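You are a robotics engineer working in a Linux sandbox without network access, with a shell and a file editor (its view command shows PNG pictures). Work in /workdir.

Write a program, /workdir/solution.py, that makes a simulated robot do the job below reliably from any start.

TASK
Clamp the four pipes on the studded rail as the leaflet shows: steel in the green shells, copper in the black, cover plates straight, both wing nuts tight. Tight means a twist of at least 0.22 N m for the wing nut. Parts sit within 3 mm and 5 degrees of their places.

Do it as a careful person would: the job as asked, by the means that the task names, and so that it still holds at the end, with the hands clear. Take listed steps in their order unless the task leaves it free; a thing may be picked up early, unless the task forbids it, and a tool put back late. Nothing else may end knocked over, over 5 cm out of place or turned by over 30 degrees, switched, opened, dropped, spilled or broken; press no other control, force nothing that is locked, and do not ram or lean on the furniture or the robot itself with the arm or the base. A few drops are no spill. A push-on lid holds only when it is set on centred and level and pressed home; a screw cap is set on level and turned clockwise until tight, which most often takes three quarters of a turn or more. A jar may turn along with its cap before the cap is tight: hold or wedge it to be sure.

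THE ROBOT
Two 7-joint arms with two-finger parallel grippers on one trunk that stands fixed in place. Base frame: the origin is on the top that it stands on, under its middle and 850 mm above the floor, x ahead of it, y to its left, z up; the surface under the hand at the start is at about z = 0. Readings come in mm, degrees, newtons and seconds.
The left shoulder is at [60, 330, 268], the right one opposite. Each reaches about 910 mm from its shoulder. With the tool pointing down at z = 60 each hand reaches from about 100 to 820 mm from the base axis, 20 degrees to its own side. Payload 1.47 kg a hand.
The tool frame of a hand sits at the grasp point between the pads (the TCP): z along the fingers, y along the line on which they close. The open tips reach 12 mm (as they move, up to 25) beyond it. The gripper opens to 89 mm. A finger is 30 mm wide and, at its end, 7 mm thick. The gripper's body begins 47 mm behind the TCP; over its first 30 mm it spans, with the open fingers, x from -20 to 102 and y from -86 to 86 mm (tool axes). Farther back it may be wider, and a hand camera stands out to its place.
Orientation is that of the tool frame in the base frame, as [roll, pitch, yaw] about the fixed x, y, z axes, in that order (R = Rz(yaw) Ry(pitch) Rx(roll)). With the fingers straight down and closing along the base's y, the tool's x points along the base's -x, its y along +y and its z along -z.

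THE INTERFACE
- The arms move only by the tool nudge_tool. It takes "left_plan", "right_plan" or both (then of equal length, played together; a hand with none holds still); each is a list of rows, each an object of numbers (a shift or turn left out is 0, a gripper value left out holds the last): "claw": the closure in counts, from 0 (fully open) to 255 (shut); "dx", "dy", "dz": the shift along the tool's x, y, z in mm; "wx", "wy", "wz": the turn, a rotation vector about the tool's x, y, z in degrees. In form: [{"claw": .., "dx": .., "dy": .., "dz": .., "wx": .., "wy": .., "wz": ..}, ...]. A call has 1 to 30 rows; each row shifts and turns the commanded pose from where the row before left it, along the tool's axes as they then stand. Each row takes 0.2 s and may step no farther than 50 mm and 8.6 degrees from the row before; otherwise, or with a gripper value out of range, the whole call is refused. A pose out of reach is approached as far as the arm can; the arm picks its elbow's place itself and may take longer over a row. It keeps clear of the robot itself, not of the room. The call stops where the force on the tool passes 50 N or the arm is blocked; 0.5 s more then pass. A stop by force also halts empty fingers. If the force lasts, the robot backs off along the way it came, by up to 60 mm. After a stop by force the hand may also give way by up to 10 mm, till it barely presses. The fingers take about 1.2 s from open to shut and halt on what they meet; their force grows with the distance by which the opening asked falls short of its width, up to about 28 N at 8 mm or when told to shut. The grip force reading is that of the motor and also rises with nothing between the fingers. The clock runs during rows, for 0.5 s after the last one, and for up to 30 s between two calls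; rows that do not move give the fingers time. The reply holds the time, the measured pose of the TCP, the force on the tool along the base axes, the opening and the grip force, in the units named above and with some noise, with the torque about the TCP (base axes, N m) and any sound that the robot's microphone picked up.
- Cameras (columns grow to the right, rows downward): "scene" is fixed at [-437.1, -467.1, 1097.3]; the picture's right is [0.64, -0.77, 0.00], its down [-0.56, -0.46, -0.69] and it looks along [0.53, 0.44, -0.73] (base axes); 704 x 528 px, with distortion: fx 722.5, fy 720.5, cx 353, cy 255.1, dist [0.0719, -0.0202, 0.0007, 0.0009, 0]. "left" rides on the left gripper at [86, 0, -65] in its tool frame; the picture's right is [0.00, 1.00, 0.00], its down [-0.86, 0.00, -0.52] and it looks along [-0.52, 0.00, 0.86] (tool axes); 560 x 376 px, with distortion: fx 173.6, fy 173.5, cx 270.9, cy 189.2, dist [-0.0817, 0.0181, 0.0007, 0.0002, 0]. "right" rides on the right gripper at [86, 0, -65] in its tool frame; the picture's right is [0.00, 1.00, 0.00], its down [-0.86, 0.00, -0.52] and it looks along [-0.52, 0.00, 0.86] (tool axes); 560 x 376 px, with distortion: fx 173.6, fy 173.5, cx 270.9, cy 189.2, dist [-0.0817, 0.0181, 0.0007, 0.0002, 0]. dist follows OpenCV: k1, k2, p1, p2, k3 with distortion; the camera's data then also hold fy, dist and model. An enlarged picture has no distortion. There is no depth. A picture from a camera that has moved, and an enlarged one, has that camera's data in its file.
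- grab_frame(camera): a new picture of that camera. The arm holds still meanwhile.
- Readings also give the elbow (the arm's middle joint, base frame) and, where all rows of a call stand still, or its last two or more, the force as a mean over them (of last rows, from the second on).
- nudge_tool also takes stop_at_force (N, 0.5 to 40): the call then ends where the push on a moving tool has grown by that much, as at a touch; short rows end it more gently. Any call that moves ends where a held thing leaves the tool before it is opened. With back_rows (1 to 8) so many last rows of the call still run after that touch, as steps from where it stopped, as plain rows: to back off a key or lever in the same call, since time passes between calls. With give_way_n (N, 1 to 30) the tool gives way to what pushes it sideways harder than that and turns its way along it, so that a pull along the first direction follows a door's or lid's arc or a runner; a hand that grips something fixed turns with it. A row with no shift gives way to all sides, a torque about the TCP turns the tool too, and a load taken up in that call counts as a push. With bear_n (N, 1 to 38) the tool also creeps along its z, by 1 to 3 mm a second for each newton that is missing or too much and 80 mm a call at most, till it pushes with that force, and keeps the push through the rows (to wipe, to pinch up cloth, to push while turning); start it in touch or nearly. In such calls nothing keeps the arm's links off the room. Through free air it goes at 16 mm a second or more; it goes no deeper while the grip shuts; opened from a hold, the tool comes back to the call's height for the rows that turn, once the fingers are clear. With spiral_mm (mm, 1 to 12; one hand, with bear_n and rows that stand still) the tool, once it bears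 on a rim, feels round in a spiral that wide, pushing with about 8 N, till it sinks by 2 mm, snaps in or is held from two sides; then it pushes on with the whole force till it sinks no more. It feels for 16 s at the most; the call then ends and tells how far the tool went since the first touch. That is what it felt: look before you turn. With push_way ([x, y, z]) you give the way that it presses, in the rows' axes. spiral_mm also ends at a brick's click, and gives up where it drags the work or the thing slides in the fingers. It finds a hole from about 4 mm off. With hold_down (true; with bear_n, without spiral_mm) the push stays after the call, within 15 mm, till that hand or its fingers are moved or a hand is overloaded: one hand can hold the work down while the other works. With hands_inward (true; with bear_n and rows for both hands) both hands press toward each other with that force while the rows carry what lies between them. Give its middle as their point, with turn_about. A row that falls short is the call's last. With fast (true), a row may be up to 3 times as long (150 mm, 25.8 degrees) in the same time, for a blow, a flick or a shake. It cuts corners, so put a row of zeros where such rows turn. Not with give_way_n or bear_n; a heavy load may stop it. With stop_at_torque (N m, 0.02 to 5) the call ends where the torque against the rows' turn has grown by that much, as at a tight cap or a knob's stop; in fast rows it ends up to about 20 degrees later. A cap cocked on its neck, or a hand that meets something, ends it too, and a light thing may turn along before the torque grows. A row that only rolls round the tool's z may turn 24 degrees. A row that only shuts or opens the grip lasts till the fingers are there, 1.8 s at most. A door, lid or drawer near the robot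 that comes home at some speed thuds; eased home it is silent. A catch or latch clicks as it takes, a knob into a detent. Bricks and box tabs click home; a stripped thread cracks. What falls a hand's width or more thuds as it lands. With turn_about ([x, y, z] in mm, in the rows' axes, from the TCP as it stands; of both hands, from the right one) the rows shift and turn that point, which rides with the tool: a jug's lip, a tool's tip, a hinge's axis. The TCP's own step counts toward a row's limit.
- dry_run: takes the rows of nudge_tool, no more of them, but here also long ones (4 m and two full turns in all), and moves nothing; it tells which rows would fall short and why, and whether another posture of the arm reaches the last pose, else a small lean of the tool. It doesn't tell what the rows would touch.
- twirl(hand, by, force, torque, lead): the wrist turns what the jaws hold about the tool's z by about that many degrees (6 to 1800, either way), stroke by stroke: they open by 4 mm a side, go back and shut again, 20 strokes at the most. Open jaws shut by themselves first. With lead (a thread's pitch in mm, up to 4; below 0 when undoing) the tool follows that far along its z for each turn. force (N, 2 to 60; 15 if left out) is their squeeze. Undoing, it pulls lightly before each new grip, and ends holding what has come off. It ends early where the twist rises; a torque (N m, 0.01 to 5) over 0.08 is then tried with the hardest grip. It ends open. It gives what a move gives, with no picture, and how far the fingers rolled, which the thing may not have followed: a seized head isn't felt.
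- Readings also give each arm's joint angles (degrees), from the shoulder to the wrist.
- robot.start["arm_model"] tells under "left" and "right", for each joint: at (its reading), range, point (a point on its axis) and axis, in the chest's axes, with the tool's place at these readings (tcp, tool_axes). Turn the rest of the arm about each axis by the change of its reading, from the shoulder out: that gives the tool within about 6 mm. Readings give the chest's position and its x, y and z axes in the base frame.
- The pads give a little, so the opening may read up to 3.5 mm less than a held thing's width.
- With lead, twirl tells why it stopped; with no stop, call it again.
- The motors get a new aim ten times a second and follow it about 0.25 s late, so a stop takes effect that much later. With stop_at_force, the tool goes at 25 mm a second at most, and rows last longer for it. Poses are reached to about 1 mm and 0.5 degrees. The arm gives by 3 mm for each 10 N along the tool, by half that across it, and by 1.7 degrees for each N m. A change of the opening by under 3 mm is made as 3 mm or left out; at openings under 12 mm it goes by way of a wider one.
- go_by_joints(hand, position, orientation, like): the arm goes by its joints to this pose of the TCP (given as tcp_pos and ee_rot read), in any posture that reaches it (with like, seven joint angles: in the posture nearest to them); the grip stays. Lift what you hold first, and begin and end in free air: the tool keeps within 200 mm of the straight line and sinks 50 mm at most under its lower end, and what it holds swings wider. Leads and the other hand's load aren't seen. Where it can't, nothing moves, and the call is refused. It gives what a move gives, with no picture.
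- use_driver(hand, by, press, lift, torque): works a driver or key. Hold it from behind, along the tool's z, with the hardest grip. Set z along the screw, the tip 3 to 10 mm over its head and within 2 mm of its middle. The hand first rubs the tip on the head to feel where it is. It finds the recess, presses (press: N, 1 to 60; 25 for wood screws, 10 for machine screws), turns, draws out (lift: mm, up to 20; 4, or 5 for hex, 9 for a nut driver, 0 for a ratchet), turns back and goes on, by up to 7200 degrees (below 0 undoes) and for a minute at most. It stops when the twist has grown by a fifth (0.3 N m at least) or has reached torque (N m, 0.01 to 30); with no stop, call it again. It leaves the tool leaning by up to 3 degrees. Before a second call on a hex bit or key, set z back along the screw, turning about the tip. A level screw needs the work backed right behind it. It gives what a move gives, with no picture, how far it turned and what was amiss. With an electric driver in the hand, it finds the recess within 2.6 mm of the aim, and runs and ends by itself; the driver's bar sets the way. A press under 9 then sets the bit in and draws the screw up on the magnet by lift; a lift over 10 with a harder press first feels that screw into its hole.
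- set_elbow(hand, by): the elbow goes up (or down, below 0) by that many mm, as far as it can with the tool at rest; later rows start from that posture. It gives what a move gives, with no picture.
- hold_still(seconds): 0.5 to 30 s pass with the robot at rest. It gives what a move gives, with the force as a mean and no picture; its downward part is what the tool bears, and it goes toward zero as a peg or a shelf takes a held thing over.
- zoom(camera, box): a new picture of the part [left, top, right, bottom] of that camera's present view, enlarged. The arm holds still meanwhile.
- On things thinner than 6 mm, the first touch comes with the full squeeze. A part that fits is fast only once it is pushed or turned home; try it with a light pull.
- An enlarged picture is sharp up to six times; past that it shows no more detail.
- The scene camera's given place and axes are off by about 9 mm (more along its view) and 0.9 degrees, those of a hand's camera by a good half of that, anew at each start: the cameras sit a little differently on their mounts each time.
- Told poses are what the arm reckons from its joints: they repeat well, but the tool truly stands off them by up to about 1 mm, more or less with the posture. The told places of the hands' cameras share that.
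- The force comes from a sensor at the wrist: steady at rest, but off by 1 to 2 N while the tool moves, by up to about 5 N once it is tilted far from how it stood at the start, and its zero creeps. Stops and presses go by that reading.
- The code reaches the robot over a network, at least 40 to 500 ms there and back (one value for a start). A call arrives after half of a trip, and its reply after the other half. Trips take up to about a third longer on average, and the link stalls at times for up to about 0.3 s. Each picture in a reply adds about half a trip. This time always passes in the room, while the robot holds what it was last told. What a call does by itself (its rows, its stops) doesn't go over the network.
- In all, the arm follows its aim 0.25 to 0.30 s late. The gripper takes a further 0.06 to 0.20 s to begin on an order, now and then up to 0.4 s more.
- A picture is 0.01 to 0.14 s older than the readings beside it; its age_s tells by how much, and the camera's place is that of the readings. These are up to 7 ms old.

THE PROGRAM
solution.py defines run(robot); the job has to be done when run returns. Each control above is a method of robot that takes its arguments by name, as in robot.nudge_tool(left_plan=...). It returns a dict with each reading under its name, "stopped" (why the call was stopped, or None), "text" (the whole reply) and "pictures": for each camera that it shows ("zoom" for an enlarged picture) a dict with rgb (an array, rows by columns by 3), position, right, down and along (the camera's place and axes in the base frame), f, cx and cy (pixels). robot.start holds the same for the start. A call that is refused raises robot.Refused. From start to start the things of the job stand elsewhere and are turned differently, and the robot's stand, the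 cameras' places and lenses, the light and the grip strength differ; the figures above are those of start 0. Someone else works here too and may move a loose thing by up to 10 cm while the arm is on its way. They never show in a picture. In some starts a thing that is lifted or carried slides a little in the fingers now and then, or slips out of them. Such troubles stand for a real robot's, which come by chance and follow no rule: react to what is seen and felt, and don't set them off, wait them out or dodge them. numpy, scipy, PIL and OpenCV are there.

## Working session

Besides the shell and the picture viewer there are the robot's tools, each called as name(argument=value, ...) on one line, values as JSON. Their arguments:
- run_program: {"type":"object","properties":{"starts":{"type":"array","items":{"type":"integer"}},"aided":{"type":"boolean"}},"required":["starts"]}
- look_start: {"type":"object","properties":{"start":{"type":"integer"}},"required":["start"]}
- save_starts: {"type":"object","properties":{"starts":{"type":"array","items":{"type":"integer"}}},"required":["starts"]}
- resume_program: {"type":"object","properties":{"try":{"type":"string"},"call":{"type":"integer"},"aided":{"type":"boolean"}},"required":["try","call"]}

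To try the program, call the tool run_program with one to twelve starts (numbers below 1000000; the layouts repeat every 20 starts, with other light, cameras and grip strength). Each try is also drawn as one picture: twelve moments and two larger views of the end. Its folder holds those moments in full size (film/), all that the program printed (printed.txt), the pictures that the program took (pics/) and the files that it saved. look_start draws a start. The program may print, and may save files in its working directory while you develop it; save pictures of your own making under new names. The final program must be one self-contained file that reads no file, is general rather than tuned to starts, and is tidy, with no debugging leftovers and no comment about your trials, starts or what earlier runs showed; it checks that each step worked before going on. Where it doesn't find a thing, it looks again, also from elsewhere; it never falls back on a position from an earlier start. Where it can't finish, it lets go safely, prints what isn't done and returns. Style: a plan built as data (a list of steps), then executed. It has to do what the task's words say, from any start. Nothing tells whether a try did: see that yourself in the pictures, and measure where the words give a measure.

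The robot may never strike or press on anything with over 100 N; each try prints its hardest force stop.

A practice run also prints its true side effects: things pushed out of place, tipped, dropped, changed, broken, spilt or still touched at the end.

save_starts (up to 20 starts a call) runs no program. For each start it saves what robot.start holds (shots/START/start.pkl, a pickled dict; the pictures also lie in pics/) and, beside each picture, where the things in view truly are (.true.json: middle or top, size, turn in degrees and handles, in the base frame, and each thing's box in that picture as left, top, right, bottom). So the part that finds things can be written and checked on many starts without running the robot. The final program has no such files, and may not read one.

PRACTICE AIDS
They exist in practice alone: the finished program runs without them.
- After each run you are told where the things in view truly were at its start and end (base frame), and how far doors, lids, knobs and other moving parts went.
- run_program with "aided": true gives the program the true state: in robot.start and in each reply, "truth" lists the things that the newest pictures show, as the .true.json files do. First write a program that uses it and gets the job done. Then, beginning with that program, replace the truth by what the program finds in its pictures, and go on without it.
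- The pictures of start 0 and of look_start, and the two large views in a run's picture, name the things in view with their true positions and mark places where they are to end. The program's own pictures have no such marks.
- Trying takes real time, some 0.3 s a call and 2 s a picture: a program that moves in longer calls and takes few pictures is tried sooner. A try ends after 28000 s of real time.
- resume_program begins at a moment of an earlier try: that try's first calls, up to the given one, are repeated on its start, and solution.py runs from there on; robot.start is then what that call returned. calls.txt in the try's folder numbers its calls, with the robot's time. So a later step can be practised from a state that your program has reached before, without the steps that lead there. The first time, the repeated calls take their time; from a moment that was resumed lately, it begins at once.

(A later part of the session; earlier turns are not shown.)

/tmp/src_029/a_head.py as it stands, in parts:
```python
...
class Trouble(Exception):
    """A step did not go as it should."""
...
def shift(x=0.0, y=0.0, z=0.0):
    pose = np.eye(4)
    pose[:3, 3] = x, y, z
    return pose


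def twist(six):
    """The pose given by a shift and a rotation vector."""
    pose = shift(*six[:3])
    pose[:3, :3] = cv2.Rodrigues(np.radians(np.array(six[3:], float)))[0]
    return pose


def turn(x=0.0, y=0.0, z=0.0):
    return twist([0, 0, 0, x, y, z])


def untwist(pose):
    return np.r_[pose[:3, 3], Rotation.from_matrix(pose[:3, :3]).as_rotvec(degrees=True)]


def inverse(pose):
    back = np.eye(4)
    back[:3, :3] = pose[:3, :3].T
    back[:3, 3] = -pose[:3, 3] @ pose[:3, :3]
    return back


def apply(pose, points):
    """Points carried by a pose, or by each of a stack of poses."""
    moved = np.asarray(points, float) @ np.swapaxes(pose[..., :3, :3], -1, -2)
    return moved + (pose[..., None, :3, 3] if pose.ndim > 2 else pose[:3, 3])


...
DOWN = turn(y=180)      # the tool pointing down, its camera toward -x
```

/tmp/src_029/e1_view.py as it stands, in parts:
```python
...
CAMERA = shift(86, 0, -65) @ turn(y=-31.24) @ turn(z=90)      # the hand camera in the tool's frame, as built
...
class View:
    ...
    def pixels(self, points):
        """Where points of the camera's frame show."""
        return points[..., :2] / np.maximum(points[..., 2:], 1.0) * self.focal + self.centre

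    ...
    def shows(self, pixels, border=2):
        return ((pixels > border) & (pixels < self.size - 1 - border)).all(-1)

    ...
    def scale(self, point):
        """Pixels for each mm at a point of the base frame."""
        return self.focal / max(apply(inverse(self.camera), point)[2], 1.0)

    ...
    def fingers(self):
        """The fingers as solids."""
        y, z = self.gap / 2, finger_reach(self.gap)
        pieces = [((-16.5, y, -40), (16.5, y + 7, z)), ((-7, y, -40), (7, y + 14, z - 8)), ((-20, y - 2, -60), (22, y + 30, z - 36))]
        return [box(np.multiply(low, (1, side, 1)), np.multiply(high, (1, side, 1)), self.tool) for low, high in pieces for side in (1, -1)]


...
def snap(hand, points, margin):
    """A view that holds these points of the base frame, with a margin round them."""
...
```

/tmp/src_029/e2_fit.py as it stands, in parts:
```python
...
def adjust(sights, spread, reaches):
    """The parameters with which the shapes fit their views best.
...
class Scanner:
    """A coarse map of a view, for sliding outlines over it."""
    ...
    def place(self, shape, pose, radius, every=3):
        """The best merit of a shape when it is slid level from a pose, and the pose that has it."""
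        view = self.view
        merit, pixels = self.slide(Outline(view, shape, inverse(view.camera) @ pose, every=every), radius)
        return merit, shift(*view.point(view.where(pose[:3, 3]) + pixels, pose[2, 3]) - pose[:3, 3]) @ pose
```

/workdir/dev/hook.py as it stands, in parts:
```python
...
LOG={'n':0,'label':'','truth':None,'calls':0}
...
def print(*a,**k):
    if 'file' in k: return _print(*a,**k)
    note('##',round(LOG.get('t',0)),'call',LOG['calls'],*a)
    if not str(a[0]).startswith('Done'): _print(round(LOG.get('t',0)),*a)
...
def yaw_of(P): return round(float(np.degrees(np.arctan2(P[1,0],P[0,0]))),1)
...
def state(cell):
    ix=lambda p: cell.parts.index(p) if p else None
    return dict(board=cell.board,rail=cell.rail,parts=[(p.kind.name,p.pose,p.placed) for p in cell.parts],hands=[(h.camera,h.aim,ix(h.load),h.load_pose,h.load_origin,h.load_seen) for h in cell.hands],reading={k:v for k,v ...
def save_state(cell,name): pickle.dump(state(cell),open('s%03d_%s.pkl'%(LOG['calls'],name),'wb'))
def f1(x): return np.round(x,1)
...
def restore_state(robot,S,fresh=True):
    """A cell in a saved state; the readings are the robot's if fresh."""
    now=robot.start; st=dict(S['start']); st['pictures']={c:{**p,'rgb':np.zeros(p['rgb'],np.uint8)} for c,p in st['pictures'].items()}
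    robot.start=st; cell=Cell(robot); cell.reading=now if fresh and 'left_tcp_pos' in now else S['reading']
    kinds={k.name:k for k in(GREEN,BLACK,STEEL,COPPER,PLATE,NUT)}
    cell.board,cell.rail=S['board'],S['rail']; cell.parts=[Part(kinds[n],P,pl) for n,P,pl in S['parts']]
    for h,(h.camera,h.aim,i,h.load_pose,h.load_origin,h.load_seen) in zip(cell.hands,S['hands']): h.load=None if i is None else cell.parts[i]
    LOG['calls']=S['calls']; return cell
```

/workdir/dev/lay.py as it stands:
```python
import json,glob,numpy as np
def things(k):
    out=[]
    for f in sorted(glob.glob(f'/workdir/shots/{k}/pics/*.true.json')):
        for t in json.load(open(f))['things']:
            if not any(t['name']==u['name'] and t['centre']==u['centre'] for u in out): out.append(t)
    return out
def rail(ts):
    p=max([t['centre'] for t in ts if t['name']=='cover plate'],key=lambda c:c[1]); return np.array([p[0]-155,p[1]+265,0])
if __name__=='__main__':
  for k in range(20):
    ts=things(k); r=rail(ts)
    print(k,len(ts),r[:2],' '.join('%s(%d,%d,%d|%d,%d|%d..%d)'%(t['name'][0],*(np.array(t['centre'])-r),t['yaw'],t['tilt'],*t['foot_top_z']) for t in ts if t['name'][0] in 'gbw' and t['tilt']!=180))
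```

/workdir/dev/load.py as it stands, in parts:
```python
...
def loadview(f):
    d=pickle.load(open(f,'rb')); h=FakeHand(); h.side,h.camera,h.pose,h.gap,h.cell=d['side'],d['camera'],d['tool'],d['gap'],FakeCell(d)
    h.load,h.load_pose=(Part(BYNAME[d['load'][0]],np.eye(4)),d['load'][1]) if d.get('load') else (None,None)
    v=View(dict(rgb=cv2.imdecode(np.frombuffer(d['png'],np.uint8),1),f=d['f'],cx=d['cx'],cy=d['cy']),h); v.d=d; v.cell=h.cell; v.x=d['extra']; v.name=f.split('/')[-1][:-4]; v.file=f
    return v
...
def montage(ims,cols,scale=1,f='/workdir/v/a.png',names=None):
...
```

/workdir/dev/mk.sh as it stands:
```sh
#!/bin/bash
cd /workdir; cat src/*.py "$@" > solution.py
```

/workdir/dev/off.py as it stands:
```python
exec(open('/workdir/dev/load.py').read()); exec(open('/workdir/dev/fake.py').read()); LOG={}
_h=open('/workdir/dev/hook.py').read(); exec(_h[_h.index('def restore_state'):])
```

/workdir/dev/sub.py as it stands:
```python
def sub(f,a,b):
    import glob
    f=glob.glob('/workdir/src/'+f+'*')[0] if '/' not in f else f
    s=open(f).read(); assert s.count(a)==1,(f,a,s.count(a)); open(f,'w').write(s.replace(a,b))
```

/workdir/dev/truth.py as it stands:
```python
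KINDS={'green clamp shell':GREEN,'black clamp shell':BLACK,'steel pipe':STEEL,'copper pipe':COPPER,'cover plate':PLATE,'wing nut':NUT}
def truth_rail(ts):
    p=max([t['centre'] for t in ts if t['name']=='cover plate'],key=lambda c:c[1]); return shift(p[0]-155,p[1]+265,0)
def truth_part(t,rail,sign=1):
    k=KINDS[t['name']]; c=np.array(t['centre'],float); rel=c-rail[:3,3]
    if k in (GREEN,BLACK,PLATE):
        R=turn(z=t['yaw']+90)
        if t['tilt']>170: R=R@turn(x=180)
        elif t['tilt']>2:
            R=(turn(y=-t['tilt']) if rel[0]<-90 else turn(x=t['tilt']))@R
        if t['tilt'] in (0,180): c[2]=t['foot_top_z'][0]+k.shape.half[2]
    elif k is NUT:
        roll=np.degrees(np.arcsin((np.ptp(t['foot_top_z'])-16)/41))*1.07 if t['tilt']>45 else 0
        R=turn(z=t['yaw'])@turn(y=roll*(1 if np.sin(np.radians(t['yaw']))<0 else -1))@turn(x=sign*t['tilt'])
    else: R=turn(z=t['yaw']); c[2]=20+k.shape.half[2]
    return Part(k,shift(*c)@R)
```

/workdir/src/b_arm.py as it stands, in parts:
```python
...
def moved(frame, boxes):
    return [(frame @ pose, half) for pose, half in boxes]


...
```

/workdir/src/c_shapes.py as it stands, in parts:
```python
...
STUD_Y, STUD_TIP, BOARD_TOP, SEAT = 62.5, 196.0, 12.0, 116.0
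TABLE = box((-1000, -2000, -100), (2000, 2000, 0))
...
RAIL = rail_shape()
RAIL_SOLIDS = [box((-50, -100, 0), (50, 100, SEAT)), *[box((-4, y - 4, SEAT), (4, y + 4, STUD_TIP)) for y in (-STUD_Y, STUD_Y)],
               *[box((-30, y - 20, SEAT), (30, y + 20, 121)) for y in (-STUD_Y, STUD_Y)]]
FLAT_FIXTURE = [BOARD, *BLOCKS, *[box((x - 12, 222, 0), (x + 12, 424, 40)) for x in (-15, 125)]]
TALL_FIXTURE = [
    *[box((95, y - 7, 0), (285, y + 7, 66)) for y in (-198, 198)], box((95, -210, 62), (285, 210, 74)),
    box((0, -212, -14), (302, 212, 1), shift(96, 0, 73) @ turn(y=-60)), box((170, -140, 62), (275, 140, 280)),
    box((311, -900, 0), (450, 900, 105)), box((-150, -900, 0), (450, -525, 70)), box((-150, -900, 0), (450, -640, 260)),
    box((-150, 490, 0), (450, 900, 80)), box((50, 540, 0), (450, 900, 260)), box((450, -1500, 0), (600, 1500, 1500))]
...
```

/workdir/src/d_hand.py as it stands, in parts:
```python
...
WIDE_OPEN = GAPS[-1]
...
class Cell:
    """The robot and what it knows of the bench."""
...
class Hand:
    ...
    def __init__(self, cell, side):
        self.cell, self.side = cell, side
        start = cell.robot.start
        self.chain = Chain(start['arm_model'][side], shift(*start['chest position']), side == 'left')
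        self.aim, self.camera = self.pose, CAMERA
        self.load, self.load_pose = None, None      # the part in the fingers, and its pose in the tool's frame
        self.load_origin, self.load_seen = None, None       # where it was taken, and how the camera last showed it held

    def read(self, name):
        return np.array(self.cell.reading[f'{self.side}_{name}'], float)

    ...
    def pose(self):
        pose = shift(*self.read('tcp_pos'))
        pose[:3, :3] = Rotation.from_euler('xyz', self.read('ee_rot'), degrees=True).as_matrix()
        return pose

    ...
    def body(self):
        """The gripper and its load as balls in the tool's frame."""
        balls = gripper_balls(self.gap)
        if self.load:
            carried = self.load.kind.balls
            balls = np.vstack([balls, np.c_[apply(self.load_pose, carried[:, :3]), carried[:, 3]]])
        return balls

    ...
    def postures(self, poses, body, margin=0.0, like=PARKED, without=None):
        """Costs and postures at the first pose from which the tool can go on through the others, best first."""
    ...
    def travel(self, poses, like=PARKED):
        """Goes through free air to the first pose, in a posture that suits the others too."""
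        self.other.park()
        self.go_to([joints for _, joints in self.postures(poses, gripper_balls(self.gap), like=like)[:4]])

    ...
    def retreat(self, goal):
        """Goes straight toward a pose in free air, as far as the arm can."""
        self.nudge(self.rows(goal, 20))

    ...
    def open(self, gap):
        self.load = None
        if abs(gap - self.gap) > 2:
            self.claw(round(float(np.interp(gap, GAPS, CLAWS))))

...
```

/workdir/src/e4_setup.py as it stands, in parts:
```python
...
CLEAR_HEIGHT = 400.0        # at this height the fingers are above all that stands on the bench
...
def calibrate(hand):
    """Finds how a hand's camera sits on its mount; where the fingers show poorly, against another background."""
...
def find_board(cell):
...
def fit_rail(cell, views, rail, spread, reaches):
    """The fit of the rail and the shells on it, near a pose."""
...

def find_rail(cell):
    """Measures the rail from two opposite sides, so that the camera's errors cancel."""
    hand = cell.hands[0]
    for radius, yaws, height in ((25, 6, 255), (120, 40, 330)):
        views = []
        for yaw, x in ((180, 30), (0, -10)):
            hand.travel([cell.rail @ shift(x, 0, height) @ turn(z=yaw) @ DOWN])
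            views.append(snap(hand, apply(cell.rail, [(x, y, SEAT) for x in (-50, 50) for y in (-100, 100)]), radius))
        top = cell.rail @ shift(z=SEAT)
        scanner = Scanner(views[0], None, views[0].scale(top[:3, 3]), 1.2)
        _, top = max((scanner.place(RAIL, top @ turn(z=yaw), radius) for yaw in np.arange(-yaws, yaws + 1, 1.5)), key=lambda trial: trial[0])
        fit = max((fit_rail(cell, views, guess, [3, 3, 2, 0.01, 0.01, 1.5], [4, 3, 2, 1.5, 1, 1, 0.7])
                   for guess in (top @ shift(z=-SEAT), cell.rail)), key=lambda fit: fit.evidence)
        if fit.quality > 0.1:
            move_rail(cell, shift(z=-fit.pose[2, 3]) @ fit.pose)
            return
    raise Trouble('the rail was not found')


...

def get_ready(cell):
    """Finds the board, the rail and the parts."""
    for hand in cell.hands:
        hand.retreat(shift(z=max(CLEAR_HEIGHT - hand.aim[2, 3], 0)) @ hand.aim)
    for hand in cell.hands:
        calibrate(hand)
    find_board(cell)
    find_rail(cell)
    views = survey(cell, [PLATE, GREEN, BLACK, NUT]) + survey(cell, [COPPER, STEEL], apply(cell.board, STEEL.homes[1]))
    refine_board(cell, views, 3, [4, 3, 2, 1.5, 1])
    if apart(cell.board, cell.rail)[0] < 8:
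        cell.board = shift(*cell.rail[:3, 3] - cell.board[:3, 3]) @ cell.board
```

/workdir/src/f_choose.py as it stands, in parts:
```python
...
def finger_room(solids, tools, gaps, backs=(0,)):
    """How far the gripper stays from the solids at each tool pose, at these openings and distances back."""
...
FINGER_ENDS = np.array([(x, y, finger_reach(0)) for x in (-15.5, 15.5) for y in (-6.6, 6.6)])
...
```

```bash
cd /workdir; ls runs/029_start116 | grep "^v0[0-3]" | tr '\n' ' '; cat > /tmp/a.py <<'E'
exec(open('/workdir/dev/load.py').read())
fs=sorted(glob.glob('/workdir/runs/029_start116/v0*'))
vs=[loadview(f) for f in fs if 'survey' in f or 'find' in f][:9]
montage([v.rgb for v in vs],3,0.9,names=[v.name for v in vs])
E
python3 /tmp/a.py
```

```text
v001_calibrate-r.pkl v002_calibrate-r.pkl v003_calibrate-l.pkl v004_calibrate-l.pkl v005_survey-r.pkl v006_examine-r-cover.pkl v007_examine-r-cover.pkl v008_examine-r-green.pkl v009_examine-r-black.pkl v010_examine-r-black.pkl v011_examine-r-black.pkl v012_examine-r-black.pkl v013_examine-r-wing.pkl v014_examine-r-wing.pkl v015_survey-r.pkl v016_examine-r-green.pkl v017_examine-r-green.pkl v018_examine-r-green.pkl v019_examine-r-black.pkl v020_examine-r-black.pkl v021_examine-r-black.pkl v022_remeasure-r-wing.pkl v023_remeasure-r-wing.pkl v024_remeasure-r-wing.pkl v025_seeninhand-r-wing.pkl v026_seeninhand-r-wing.pkl v027_remeasure-r-wing.pkl v028_remeasure-r-wing.pkl v029_seeninhand-r-wing.pkl v030_survey-r.pkl v031_examine-r-wing.pkl v032_remeasure-r-wing.pkl v033_seeninhand-r-wing.pkl v034_seeninhand-r-wing.pkl v035_remeasure-r-wing.pkl v036_remeasure-r-wing.pkl v037_seeninhand-r-wing.pkl v038_seeninhand-r-wing.pkl v039_remeasure-r-wing.pkl 
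```

View /workdir/v/a.png

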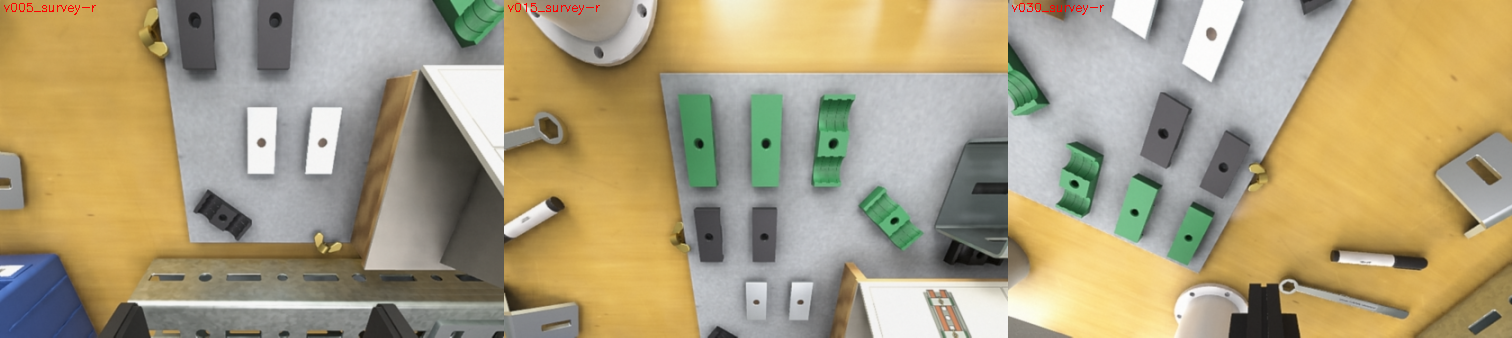

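```bash
cd /workdir; cat > /tmp/a.py <<'E'
exec(open('/workdir/dev/load.py').read())
fs=sorted(glob.glob('/workdir/runs/032_start123/v*survey*'))
print([f.split('/')[-1][:4] for f in fs])
vs=[loadview(f) for f in fs[4:16]]
def boxes(v,im,sol):
    for P,h in sol:
        c=apply(P,np.array(list(itertools.product((-1,1),repeat=3)))*h); 
        for i in range(8):
            for j in (1,2,4):
                if not i&j:
                    pts=np.linspace(c[i],c[i|j],40); loc=apply(inverse(v.camera),pts); px=v.pixels(loc)
                    for p,z in zip(px,loc[:,2]):
                        if z>20 and v.shows(p): cv2.circle(im,(int(p[0]),int(p[1])),1,(255,0,255),-1)
    return im
ims=[boxes(v,v.rgb.copy(),moved(v.cell.rail,RAIL_SOLIDS[:1])+moved(v.cell.board,TALL_FIXTURE[:6])) for v in vs]
montage(ims,4,0.8,names=[v.name for v in vs])
E
python3 /tmp/a.py
```

```text
['v008', 'v017', 'v021', 'v023', 'v056', 'v057', 'v058', 'v060', 'v062', 'v063', 'v064', 'v065', 'v066', 'v067', 'v068', 'v069', 'v070', 'v072', 'v073', 'v074', 'v075', 'v076', 'v077', 'v078', 'v079', 'v080', 'v081', 'v083', 'v085', 'v086', 'v087', 'v088', 'v089', 'v090', 'v091', 'v092', 'v093', 'v095', 'v096', 'v097', 'v098', 'v099', 'v100', 'v101', 'v102', 'v103', 'v104', 'v106', 'v108', 'v109', 'v110', 'v111', 'v112', 'v113', 'v114', 'v115', 'v116', 'v118', 'v119', 'v120', 'v121', 'v122', 'v123', 'v124', 'v125', 'v126', 'v127', 'v129', 'v131', 'v132', 'v133', 'v134', 'v135', 'v136', 'v137', 'v138', 'v139', 'v141', 'v142', 'v143', 'v144', 'v145', 'v146', 'v147', 'v148', 'v149', 'v150', 'v152', 'v154', 'v155', 'v156', 'v157', 'v158', 'v159', 'v160', 'v161', 'v162', 'v164', 'v165', 'v166', 'v167', 'v168', 'v169', 'v170', 'v171', 'v172', 'v173', 'v175', 'v177', 'v178', 'v179', 'v180', 'v181', 'v182', 'v183',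 'v184', 'v185', 'v187', 'v188', 'v189', 'v190', 'v191', 'v192', 'v193', 'v194', 'v195', 'v196', 'v198', 'v200', 'v201', 'v202', 'v203', 'v204', 'v205', 'v206', 'v207', 'v208', 'v210', 'v211', 'v212', 'v213', 'v214', 'v215', 'v216', 'v217', 'v218', 'v219', 'v221', 'v223', 'v224', 'v225', 'v226', 'v227', 'v228', 'v229', 'v230', 'v231', 'v233', 'v234', 'v235', 'v236', 'v237', 'v238', 'v239', 'v240', 'v241', 'v242', 'v244', 'v246', 'v247', 'v248', 'v249', 'v250', 'v251', 'v252', 'v253', 'v254', 'v256', 'v257', 'v258', 'v259', 'v260', 'v261', 'v262', 'v263', 'v264', 'v265', 'v267', 'v269', 'v270', 'v271', 'v272', 'v273', 'v274', 'v275', 'v276', 'v277', 'v279', 'v280', 'v281', 'v282', 'v283', 'v284', 'v285', 'v286', 'v287', 'v288', 'v290', 'v292', 'v293', 'v294', 'v295', 'v296', 'v297', 'v298', 'v299', 'v300', 'v302', 'v303', 'v304', 'v305', 'v306', 'v307', 'v308']
```

View /workdir/v/a.png

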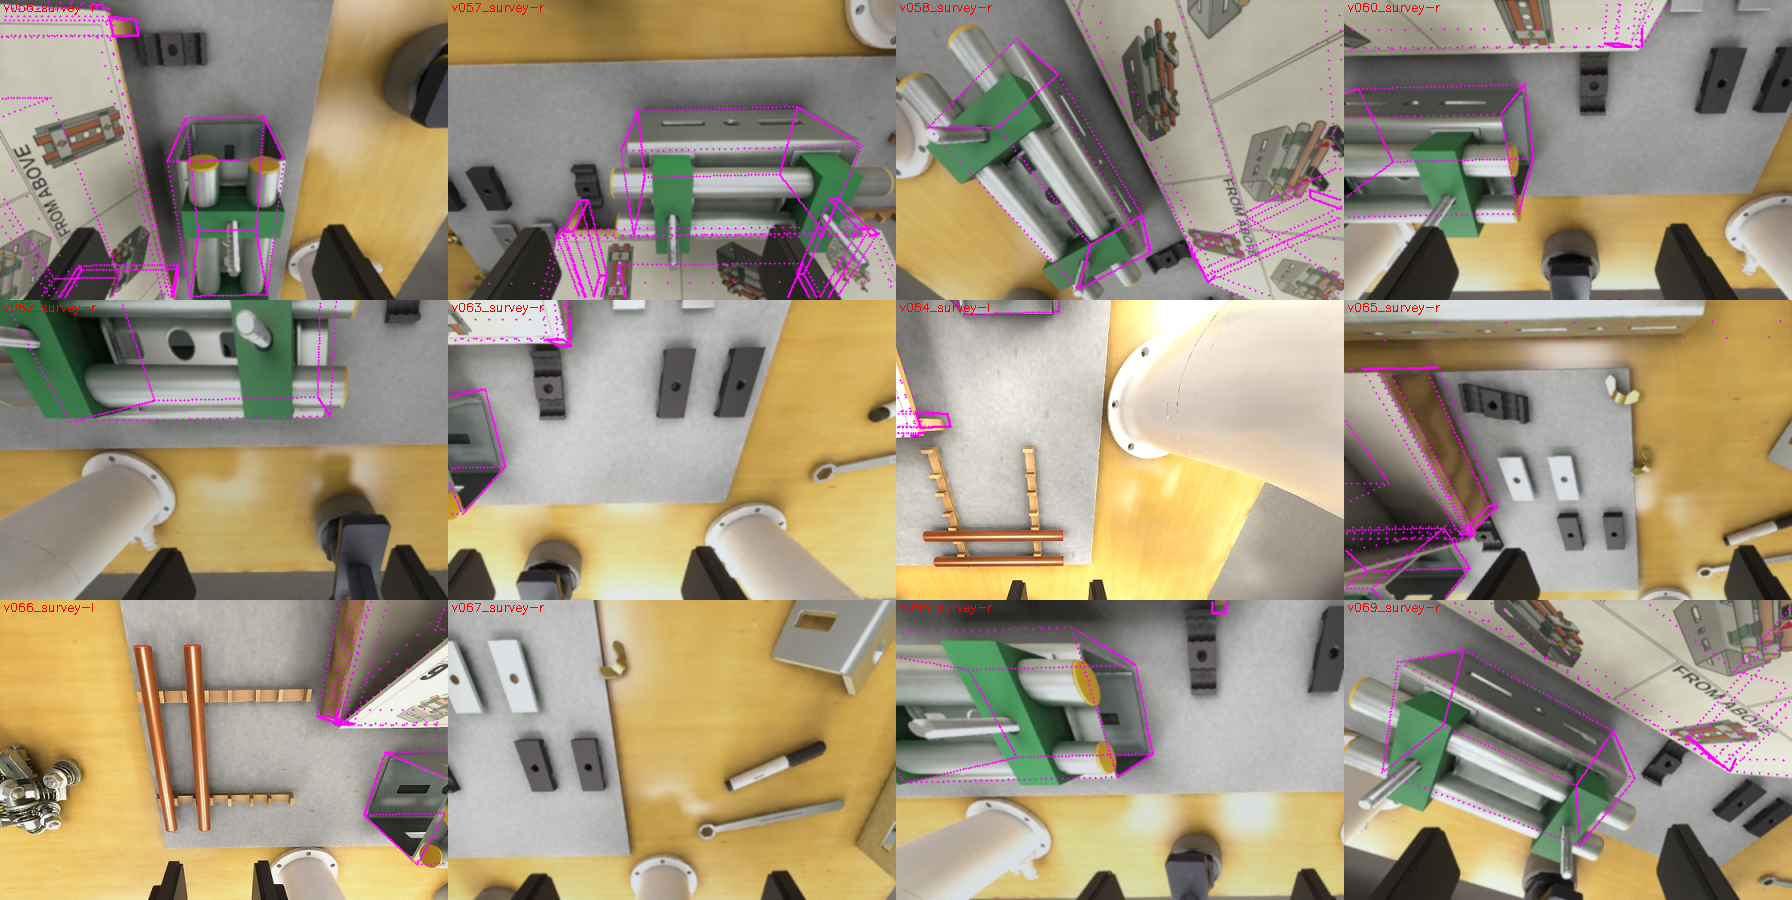

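```bash
cd /workdir; cat > /tmp/a.py <<'E'
exec(open('/workdir/dev/load.py').read())
rng=np.random.default_rng(0)
sol=[TABLE]+FLAT_FIXTURE+TALL_FIXTURE+RAIL_SOLIDS
def search(p,gap,box_=(10,3,0)):
    R=Rotation.random(60000,random_state=1).as_matrix(); R=R[R[:,2,2]<-0.2]
    T=np.tile(np.eye(4),(len(R),1,1)); T[:,:3,:3]=R
    def ev(T,off):
        T=T.copy(); ends=apply(T[:,:, :]*np.array([1,1,1,0])+np.diag([0,0,0,1.]),FINGER_ENDS); low=ends[np.arange(len(T)),ends[...,2].argmin(1)]
        T[:,:3,3]=np.array(p)+off-low
        return finger_room(sol,T,[gap]),T
    off=rng.uniform(-1,1,(len(T),3))*box_
    r,TT=ev(T,off)
    for it in range(12):
        i=np.argsort(-r)[:200]; T0,o0,r0=T[i],off[i],r[i]
        T=np.repeat(T0,20,0); T[:,:3,:3]=Rotation.from_rotvec(rng.normal(0,0.06,(len(T),3))).as_matrix()@T[:,:3,:3]; off=np.clip(np.repeat(o0,20,0)+rng.normal(0,1.5,(len(T),3)),-np.array(box_),box_)
        T,off=np.vstack([T0,T]),np.vstack([o0,off]); r,TT=ev(T,off)
    i=r.argmax(); print(p,gap,'room %.1f'%r[i],'off',off[i],'x',TT[i,:3,0],'y',TT[i,:3,1],'z',TT[i,:3,2])
search((80,-55,22),0); search((80,-35,24),0); search((80,-15,22),0); search((80,5,22),0); search((60,-60,22),0,(3,5,0)); search((100,-60,22),0,(3,5,0)); search((80,-72,22),0)
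E
python3 /tmp/a.py
```

```text
(80, -55, 22) 0 room -4.9 off [-1.43  3.    0.  ] x [-1.    0.    0.07] y [0.   1.   0.03] z [-0.07  0.03 -1.  ]
(80, -35, 24) 0 room -3.2 off [4.15 3.   0.  ] x [-1.    0.02  0.01] y [ 0.02  1.   -0.08] z [-0.01 -0.08 -1.  ]
(80, -15, 22) 0 room -3.8 off [ 2.91 -0.45  0.  ] x [-1.    0.01  0.02] y [ 0.01  1.   -0.04] z [-0.02 -0.04 -1.  ]
(80, 5, 22) 0 room -3.7 off [2.47 1.41 0.  ] x [-1.   -0.    0.03] y [-0.    1.   -0.03] z [-0.03 -0.03 -1.  ]
(60, -60, 22) 0 room -4.1 off [ 3. -5.  0.] x [-0.96  0.28 -0.06] y [0.13 0.59 0.8 ] z [ 0.26  0.76 -0.6 ]
(100, -60, 22) 0 room -5.1 off [-3. -5.  0.] x [-0.79  0.43  0.44] y [0.51 0.06 0.86] z [ 0.34  0.9  -0.26]
(80, -72, 22) 0 room 0.9 off [-4.39 -3.    0.  ] x [-0.89  0.43 -0.16] y [0.06 0.44 0.9 ] z [ 0.46  0.79 -0.41]
```

```bash
cd /workdir; for s in 121 122 125 126 127; do echo == $s; grep -A12 "take.*FINAL w 3.8" runs/032_start$s/log.txt | grep "move\|in hand" | grep -v "stop_at_torque" | cut -c1-130; done | head -70; grep -h -B2 -A3 "spiral" runs/032_start12[15]/log.txt | cut -c1-170
```

```text
== 121
  in hand 99 [ 0.   2.  -0.1] [ 0.7  0.1 -0.1] gap 4.0 err [-0.5  0.7 -0.5] (yaw -112.0 tilt 0)
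  in hand 100 [-0.   1.5 -0.1] [0.5 0.  0.1] gap 4.0 err [-1.6 -0.1 -0.5] (yaw 1.0 tilt 1)
    move 408 {'bear_n': 4} [-0.4  0.7 -7. ] turn 0 gap 4 F [ 1.7 -1.3  2.9] T [-0.02  0.13 -0.01] 2.7s 
    move 409 {'bear_n': 5} [ 0.3  0.  -0.5] turn 180 gap 4 F [ 2.  -2.4  3.2] T [-0.04  0.11  0.04] 5.5s 
    move 410 {'bear_n': 3} [ 0.  -0.1  0. ] turn 0 gap 4 F [ 0.3 -0.3 -3. ] T [-0.03 -0.05  0.01] 1.7s 
  in hand 110 [ 0.   1.8 -0. ] [-0.   0.1 -0.5] gap 4.0 err [-0.6  0.2 -0.5] (yaw 112.0 tilt 1)
  in hand 111 [ 0.   1.6 -0. ] [-0.3  0.  -0.3] gap 4.0 err [ 0.1  0.3 -0.4] (yaw -89.0 tilt 0)
    move 529 {'bear_n': 4} [ 0.4  0.1 -4. ] turn 0 gap 4 F [-0.3  0.7  3.8] T [0.   0.01 0.01] 2.7s 
    move 530 {'bear_n': 5} [-0.8 -1.3  0.2] turn 180 gap 4 F [-0.8 -0.2  4. ] T [-0.03  0.03  0.02] 5.5s 
    move 531 {'bear_n': 3} [0.1 0.2 7.5] turn 0 gap 4 F [-0.2  0.  -0.1] T [-0.02 -0.02  0.  ] 1.6s 
    move 534 {'bear_n': 4} [ 0.   0.  -4.8] turn 0 gap 4 F [ 0.9 -0.1  3.9] T [-0.03  0.01  0.01] 2.6s 
    move 535 {'bear_n': 5, 'spiral_mm': 3} [-1.3  1.8 -2.9] turn 0 gap 4 F [-0.7  0.   0.7] T [-0.08 -0.04  0.04] 5.0s stopped in 
    move 536 {'bear_n': 5} [ 0.  -1.4 -0.5] turn 180 gap 4 F [-1.6 -0.6  3.5] T [-0.23  0.03  0.04] 5.4s 
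    move 537 {'bear_n': 3} [-0.1  0.   0. ] turn 0 gap 4 F [-0.7  3.3 -1.3] T [-0.06  0.03 -0.01] 1.7s 
== 122
  in hand 98 [-0.   2.5  0.1] [-0.2 -0.  -0.2] gap 4.0 err [-0.2  0.3 -0.5] (yaw -112.0 tilt 1)
  in hand 99 [0.  1.7 0.1] [-0.1  0.  -0.4] gap 4.0 err [ 0.1  0.6 -0.4] (yaw 90.0 tilt 0)
    move 388 {'bear_n': 4} [ 0.4 -0.3 -7. ] turn 0 gap 4 F [-1.9 -0.9  4. ] T [ 0.09  0.06 -0.02] 2.7s 
    move 389 {'bear_n': 5} [-0.2 -0.2 -0.8] turn 180 gap 4 F [-1.2 -1.   4.5] T [0.14 0.02 0.04] 5.4s 
    move 390 {'bear_n': 3} [0. 0. 0.] turn 0 gap 4 F [ 0.2 -0.6 -3.9] T [ 0.1  -0.04  0.02] 1.7s 
  in hand 109 [ 0.   2.6 -0.1] [-0.3  0.  -0.1] gap 4.0 err [-0.3 -0.4 -0.5] (yaw -111.0 tilt 0)
  in hand 110 [-0.   2.1  0.1] [-0.4  0.  -0.2] gap 4.0 err [ 0.7  0.2 -0. ] (yaw 0.0 tilt 0)
    move 509 {'bear_n': 4} [ 0.   0.4 -6.8] turn 0 gap 4 F [-0.9  0.8  4.5] T [ 0.05  0.08 -0.03] 2.6s 
    move 510 {'bear_n': 5} [-1.2  0.  -0.8] turn 180 gap 4 F [-0.7  0.9  4.9] T [0.   0.08 0.03] 5.5s 
    move 511 {'bear_n': 3} [-0.1 -0.1  0.1] turn 0 gap 4 F [-0.6  2.5 -4.9] T [0.02 0.07 0.  ] 1.6s 
== 125
  in hand 169 [ 0.   2.1 -0.1] [-0.1  0.  -0.3] gap 4.0 err [ 0.3 -0.7 -0.5] (yaw -71.0 tilt 0)
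  in hand 170 [-0.   1.8 -0.1] [-0.4  0.  -0.1] gap 4.0 err [ 0.5 -0.1  0.3] (yaw 0.0 tilt 0)
    move 478 {'bear_n': 4} [-0.1 -0.7 -5.9] turn -0 gap 4 F [-0.7  0.6  3.2] T [-0.08 -0.04  0.02] 2.8s 
    move 479 {'bear_n': 5} [-1.8  0.1 -0.7] turn 180 gap 4 F [-0.7  0.9  3.8] T [-0.1   0.03  0.03] 5.8s 
    move 480 {'bear_n': 3} [0.  0.1 0.1] turn 0 gap 4 F [-2.5  1.8 -2.9] T [-0.03  0.03  0.03] 1.8s 
== 126
  in hand 91 [ 0.   2.1 -0.1] [-0.6  0.1 -0.3] gap 3.9 err [ 0.   1.  -0.5] (yaw -70.0 tilt 1)
  in hand 92 [0.  1.6 0. ] [-0.6  0.1 -0.4] gap 3.9 err [-1.3  0.8 -0. ] (yaw 0.0 tilt 0)
    move 369 {'bear_n': 4} [ 0.1 -0.8 -6.3] turn 0 gap 4 F [-0.8 -2.   4.6] T [-0.04 -0.02  0.  ] 2.9s 
    move 370 {'bear_n': 5} [ 2.3  0.  -1.1] turn 180 gap 4 F [ 0.3 -0.4  4.2] T [ 0.   -0.01  0.03] 5.6s 
    move 371 {'bear_n': 3} [0.  0.2 0. ] turn -0 gap 4 F [ 1.5 -0.8 -5.2] T [ 0.02 -0.1   0.03] 1.8s 
  in hand 102 [-0.   2.3 -0.1] [-0.4  0.1 -0.3] gap 3.9 err [ 0.4  1.5 -0.5] (yaw -69.0 tilt 0)
  in hand 103 [0.  1.4 0. ] [-0.6  0.1 -0.2] gap 3.9 err [-0.8  0.7  0.4] (yaw 0.0 tilt 0)
    move 491 {'bear_n': 4} [-0.3  0.3 -7. ] turn -0 gap 4 F [-0.9 -1.3  4. ] T [ 0.   -0.04  0.01] 2.9s 
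    move 492 {'bear_n': 5} [ 2.  -0.1 -0.8] turn 180 gap 4 F [-1.1 -2.8  6.4] T [-0.05 -0.09  0.03] 5.6s 
    move 493 {'bear_n': 3} [0.1 0.  0. ] turn 0 gap 4 F [-1.5 -2.3 -3.7] T [-0.06 -0.06  0.  ] 1.9s 
== 127
  in hand 95 [ 0.   1.9 -0.2] [ 0.5 -0.   0. ] gap 4.0 err [ 0.6  0.6 -0.5] (yaw -135.0 tilt 0)
  in hand 96 [ 0.   1.2 -0.1] [0.9 0.1 0.7] gap 4.0 err [-0.3 -0.1  1.5] (yaw 0.0 tilt 0)
    move 371 {'bear_n': 4} [ 0.1 -1.1 -5.3] turn -0 gap 4 F [0.2 0.2 3.1] T [-0.05  0.13  0.01] 2.6s 
    move 372 {'bear_n': 5} [ 2.   0.2 -0.9] turn 180 gap 4 F [ 2.5 -0.5  3.3] T [-0.01  0.15  0.06] 5.4s 
    move 373 {'bear_n': 3} [ 0.1 -0.1  0. ] turn -0 gap 4 F [-1.8  1.9 -4.5] T [-0.06  0.06  0.05] 1.6s 
  in hand 114 [ 0.   1.9 -0.2] [ 0.6 -0.  -0.2] gap 4.0 err [ 0.1  0.3 -0.5] (yaw -117.0 tilt 1)
  in hand 115 [ 0.   1.3 -0. ] [ 0.4  0.1 -0.1] gap 4.0 err [-1.   0.2 -0.4] (yaw 0.0 tilt 1)
    move 542 {'bear_n': 4} [-0.2  0.2 -7.4] turn -0 gap 4 F [-0.5  2.7  4.9] T [-0.03  0.19  0.01] 2.6s 
    move 543 {'bear_n': 5} [ 1.3  0.8 -1. ] turn 180 gap 4 F [ 3.  -0.9  5. ] T [-0.01  0.14  0.05] 5.4s 
    move 544 {'bear_n': 3} [-0.8  0.1  0.1] turn 1 gap 4 F [-1.7  1.4 -3.8] T [0.03 0.24 0.04] 1.6s 
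    move 531 {'bear_n': 3} [0.1 0.2 7.5] turn 0 gap 4 F [-0.2  0.  -0.1] T [-0.02 -0.02  0.  ] 1.6s 
    move 534 {'bear_n': 4} [ 0.   0.  -4.8] turn 0 gap 4 F [ 0.9 -0.1  3.9] T [-0.03  0.01  0.01] 2.6s 
    move 535 {'bear_n': 5, 'spiral_mm': 3} [-1.3  1.8 -2.9] turn 0 gap 4 F [-0.7  0.   0.7] T [-0.08 -0.04  0.04] 5.0s stopped in row 2 (left hand): it sank and bears aga
    move 536 {'bear_n': 5} [ 0.  -1.4 -0.5] turn 180 gap 4 F [-1.6 -0.6  3.5] T [-0.23  0.03  0.04] 5.4s 
    move 537 {'bear_n': 3} [-0.1  0.   0. ] turn 0 gap 4 F [-0.7  3.3 -1.3] T [-0.06  0.03 -0.01] 1.7s 
    move 542 {'stop_at_torque': 0.13} [ 0.1  0.7 -0.3] turn 180 gap 4 F [ 0.6 -0.1 -0.2] T [-0.07 -0.05 -0.02] 4.5s 
--
  in hand 73 [0.1 0.2 0.1] [-0.4 -0.1  0.1] gap 65.9 err [-0.4 -0.9 -0.4] (yaw 90.0 tilt 0)
    move 274 {'bear_n': 4} [ 0.1  0.3 -4.3] turn -0 gap 66 F [-0.2 -1.   3.4] T [-0.01  0.01  0.03] 3.4s 
    move 275 {'bear_n': 5, 'spiral_mm': 4} [ -0.6  -1.5 -15.2] turn -0 gap 66 F [ 0.1 -0.5  0.9] T [ 0.04 -0.02  0.03] 4.2s stopped in row 2 (right hand): it sank and bea
  release at [ -0.6  61.6 183.4] [ 0.1 -0.5  0.9]
  rail ['v074_measuremounted-r-cover'] [284.   99.6  -0. ] -0.2 q 0.45
  on rail v074_measuremounted-r-cover [ 0.2 -0.1  0.  -0.  -0.  -0.1] q 0.54 err [-1.  -0.8  0.3] (yaw 90.0 tilt 0)
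```

```bash
cd /workdir; cp -r src /tmp/src_032; cat dev/sub.py; cat > /tmp/e.py <<'E'
exec(open('dev/sub.py').read())
s=open('src/e4_setup.py').read()
a=s.index('def find_rail(cell):'); b=s.index('def get_ready')
s=s[:a]+'''def view_rail(cell, hand, height, margin):
    """Views of the rail from above each stud, from two sides that are as far apart as the arm allows."""
    views, corners = [], apply(cell.rail, [(x, y, SEAT) for x in (-50, 50) for y in (-100, 100)])
    for y, yaws in ((-STUD_Y, (180, 0, 90, -90)), (STUD_Y, (0, 180, -90, 90))):
        tools = [cell.rail @ shift(0, y, height) @ turn(z=yaw) @ DOWN for yaw in yaws]
        for tool in itertools.islice((tool for tool in tools if hand.postures([tool], hand.body(), margin=15)), 2):
            with contextlib.suppress(Trouble):
                hand.travel([tool])
                views.append(snap(hand, corners, margin))
    return views


def straighten_camera(hand, views, rail):
    """Turns a hand's camera about the finger tips until its views agree on where the bare rail is."""
    def camera(values):
        return shift(z=22) @ turn(*values[6:]) @ shift(z=-22) @ hand.camera

    sights = [(view, RAIL, None, view.fingers(),
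               lambda values, tool=view.tool: inverse(tool @ camera(values)) @ rail @ twist(values[:6]) @ shift(z=SEAT)) for view in views]
    hand.camera = camera(adjust(sights, [2, 2, 0.1, 0.01, 0.01, 1, 0.7, 0.7, 0.7], [4, 3, 2, 1.5, 1, 0.7]))


def measure_rail(cell, hand):
    """The rail's pose as one arm finds it."""
    hand.open(WIDE_OPEN)
    for radius, yaws, height in ((25, 6, 255), (120, 40, 330)):
        if len(views := view_rail(cell, hand, height, radius)) < 2:
            continue
        top = cell.rail @ shift(z=SEAT)
        scanner = Scanner(views[0], None, views[0].scale(top[:3, 3]), 1.2)
        _, top = max((scanner.place(RAIL, top @ turn(z=yaw), radius) for yaw in np.arange(-yaws, yaws + 1, 1.5)), key=lambda trial: trial[0])
        fit = max((fit_rail(cell, views, guess, [3, 3, 2, 0.01, 0.01, 1.5], [4, 3, 2, 1.5, 1, 1, 0.7])
                   for guess in (top @ shift(z=-SEAT), cell.rail)), key=lambda fit: fit.evidence)
        if fit.quality > 0.1:
            if not any(part.placed for part in cell.parts):
                straighten_camera(hand, views, shift(z=-fit.pose[2, 3]) @ fit.pose)
                fit = fit_rail(cell, views, fit.pose, [2, 2, 2, 0.01, 0.01, 1], [3, 2, 1.5, 1, 0.7])
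            return shift(z=-fit.pose[2, 3]) @ fit.pose
    raise Trouble('the rail was not found')


def find_rail(cell, hand):
    """Measures the rail anew, and takes what is on it along."""
    rail = inverse(hand.bias) @ measure_rail(cell, hand)
    for part in cell.parts:
        if part.pose[2, 3] > SEAT:
            part.pose = rail @ inverse(cell.rail) @ part.pose
    cell.rail = rail


'''+s[b:]
s=s.replace('''    find_rail(cell)
    views''','''    right, left = cell.hands
    find_rail(cell, right)
    with contextlib.suppress(Trouble):
        left.bias = measure_rail(cell, left) @ inverse(cell.rail)
    views''')
open('src/e4_setup.py','w').write(s)
sub('d_',"""        self.aim, self.camera = self.pose, CAMERA
""","""        self.aim, self.camera = self.pose, CAMERA
        self.bias = np.eye(4)       # how this arm finds the rail, compared with the right one
""")
E
python3 /tmp/e.py
cat > dev/q6.py <<'E'
def run(robot):
    cell=Cell(robot)
    for hand in cell.hands: hand.retreat(shift(z=max(CLEAR_HEIGHT - hand.aim[2, 3], 0)) @ hand.aim)
    for hand in cell.hands: calibrate(hand)
    find_board(cell)
    for hand in cell.hands:
        c=hand.camera; n=LOG['n']; r=measure_rail(cell,hand)
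        if hand.side=='right': cell.rail=r
        print(hand.side,LOG['n']-n,f1(r[:3,3]),yaw_of(r),'camera turned',untwist(hand.camera@inverse(c))[3:])
E
python3 - <<'E'
s=open('/workdir/dev/hook.py').read()
s=s.replace("h.load_origin,h.load_seen) for h in cell.hands],","h.load_origin,h.load_seen) for h in cell.hands],bias=[h.bias for h in cell.hands],")
s=s.replace("    LOG['calls']=S['calls']; return cell","    for h,b in zip(cell.hands,S.get('bias',[])): h.bias=b\n    LOG['calls']=S['calls']; return cell")
open('/workdir/dev/hook.py','w').write(s)
E
dev/mk.sh dev/hook.py dev/q6.py; python3 -c "import solution"
```

```text
def sub(f,a,b):
    import glob
    f=glob.glob('/workdir/src/'+f+'*')[0] if '/' not in f else f
    s=open(f).read(); assert s.count(a)==1,(f,a,s.count(a)); open(f,'w').write(s.replace(a,b))
```

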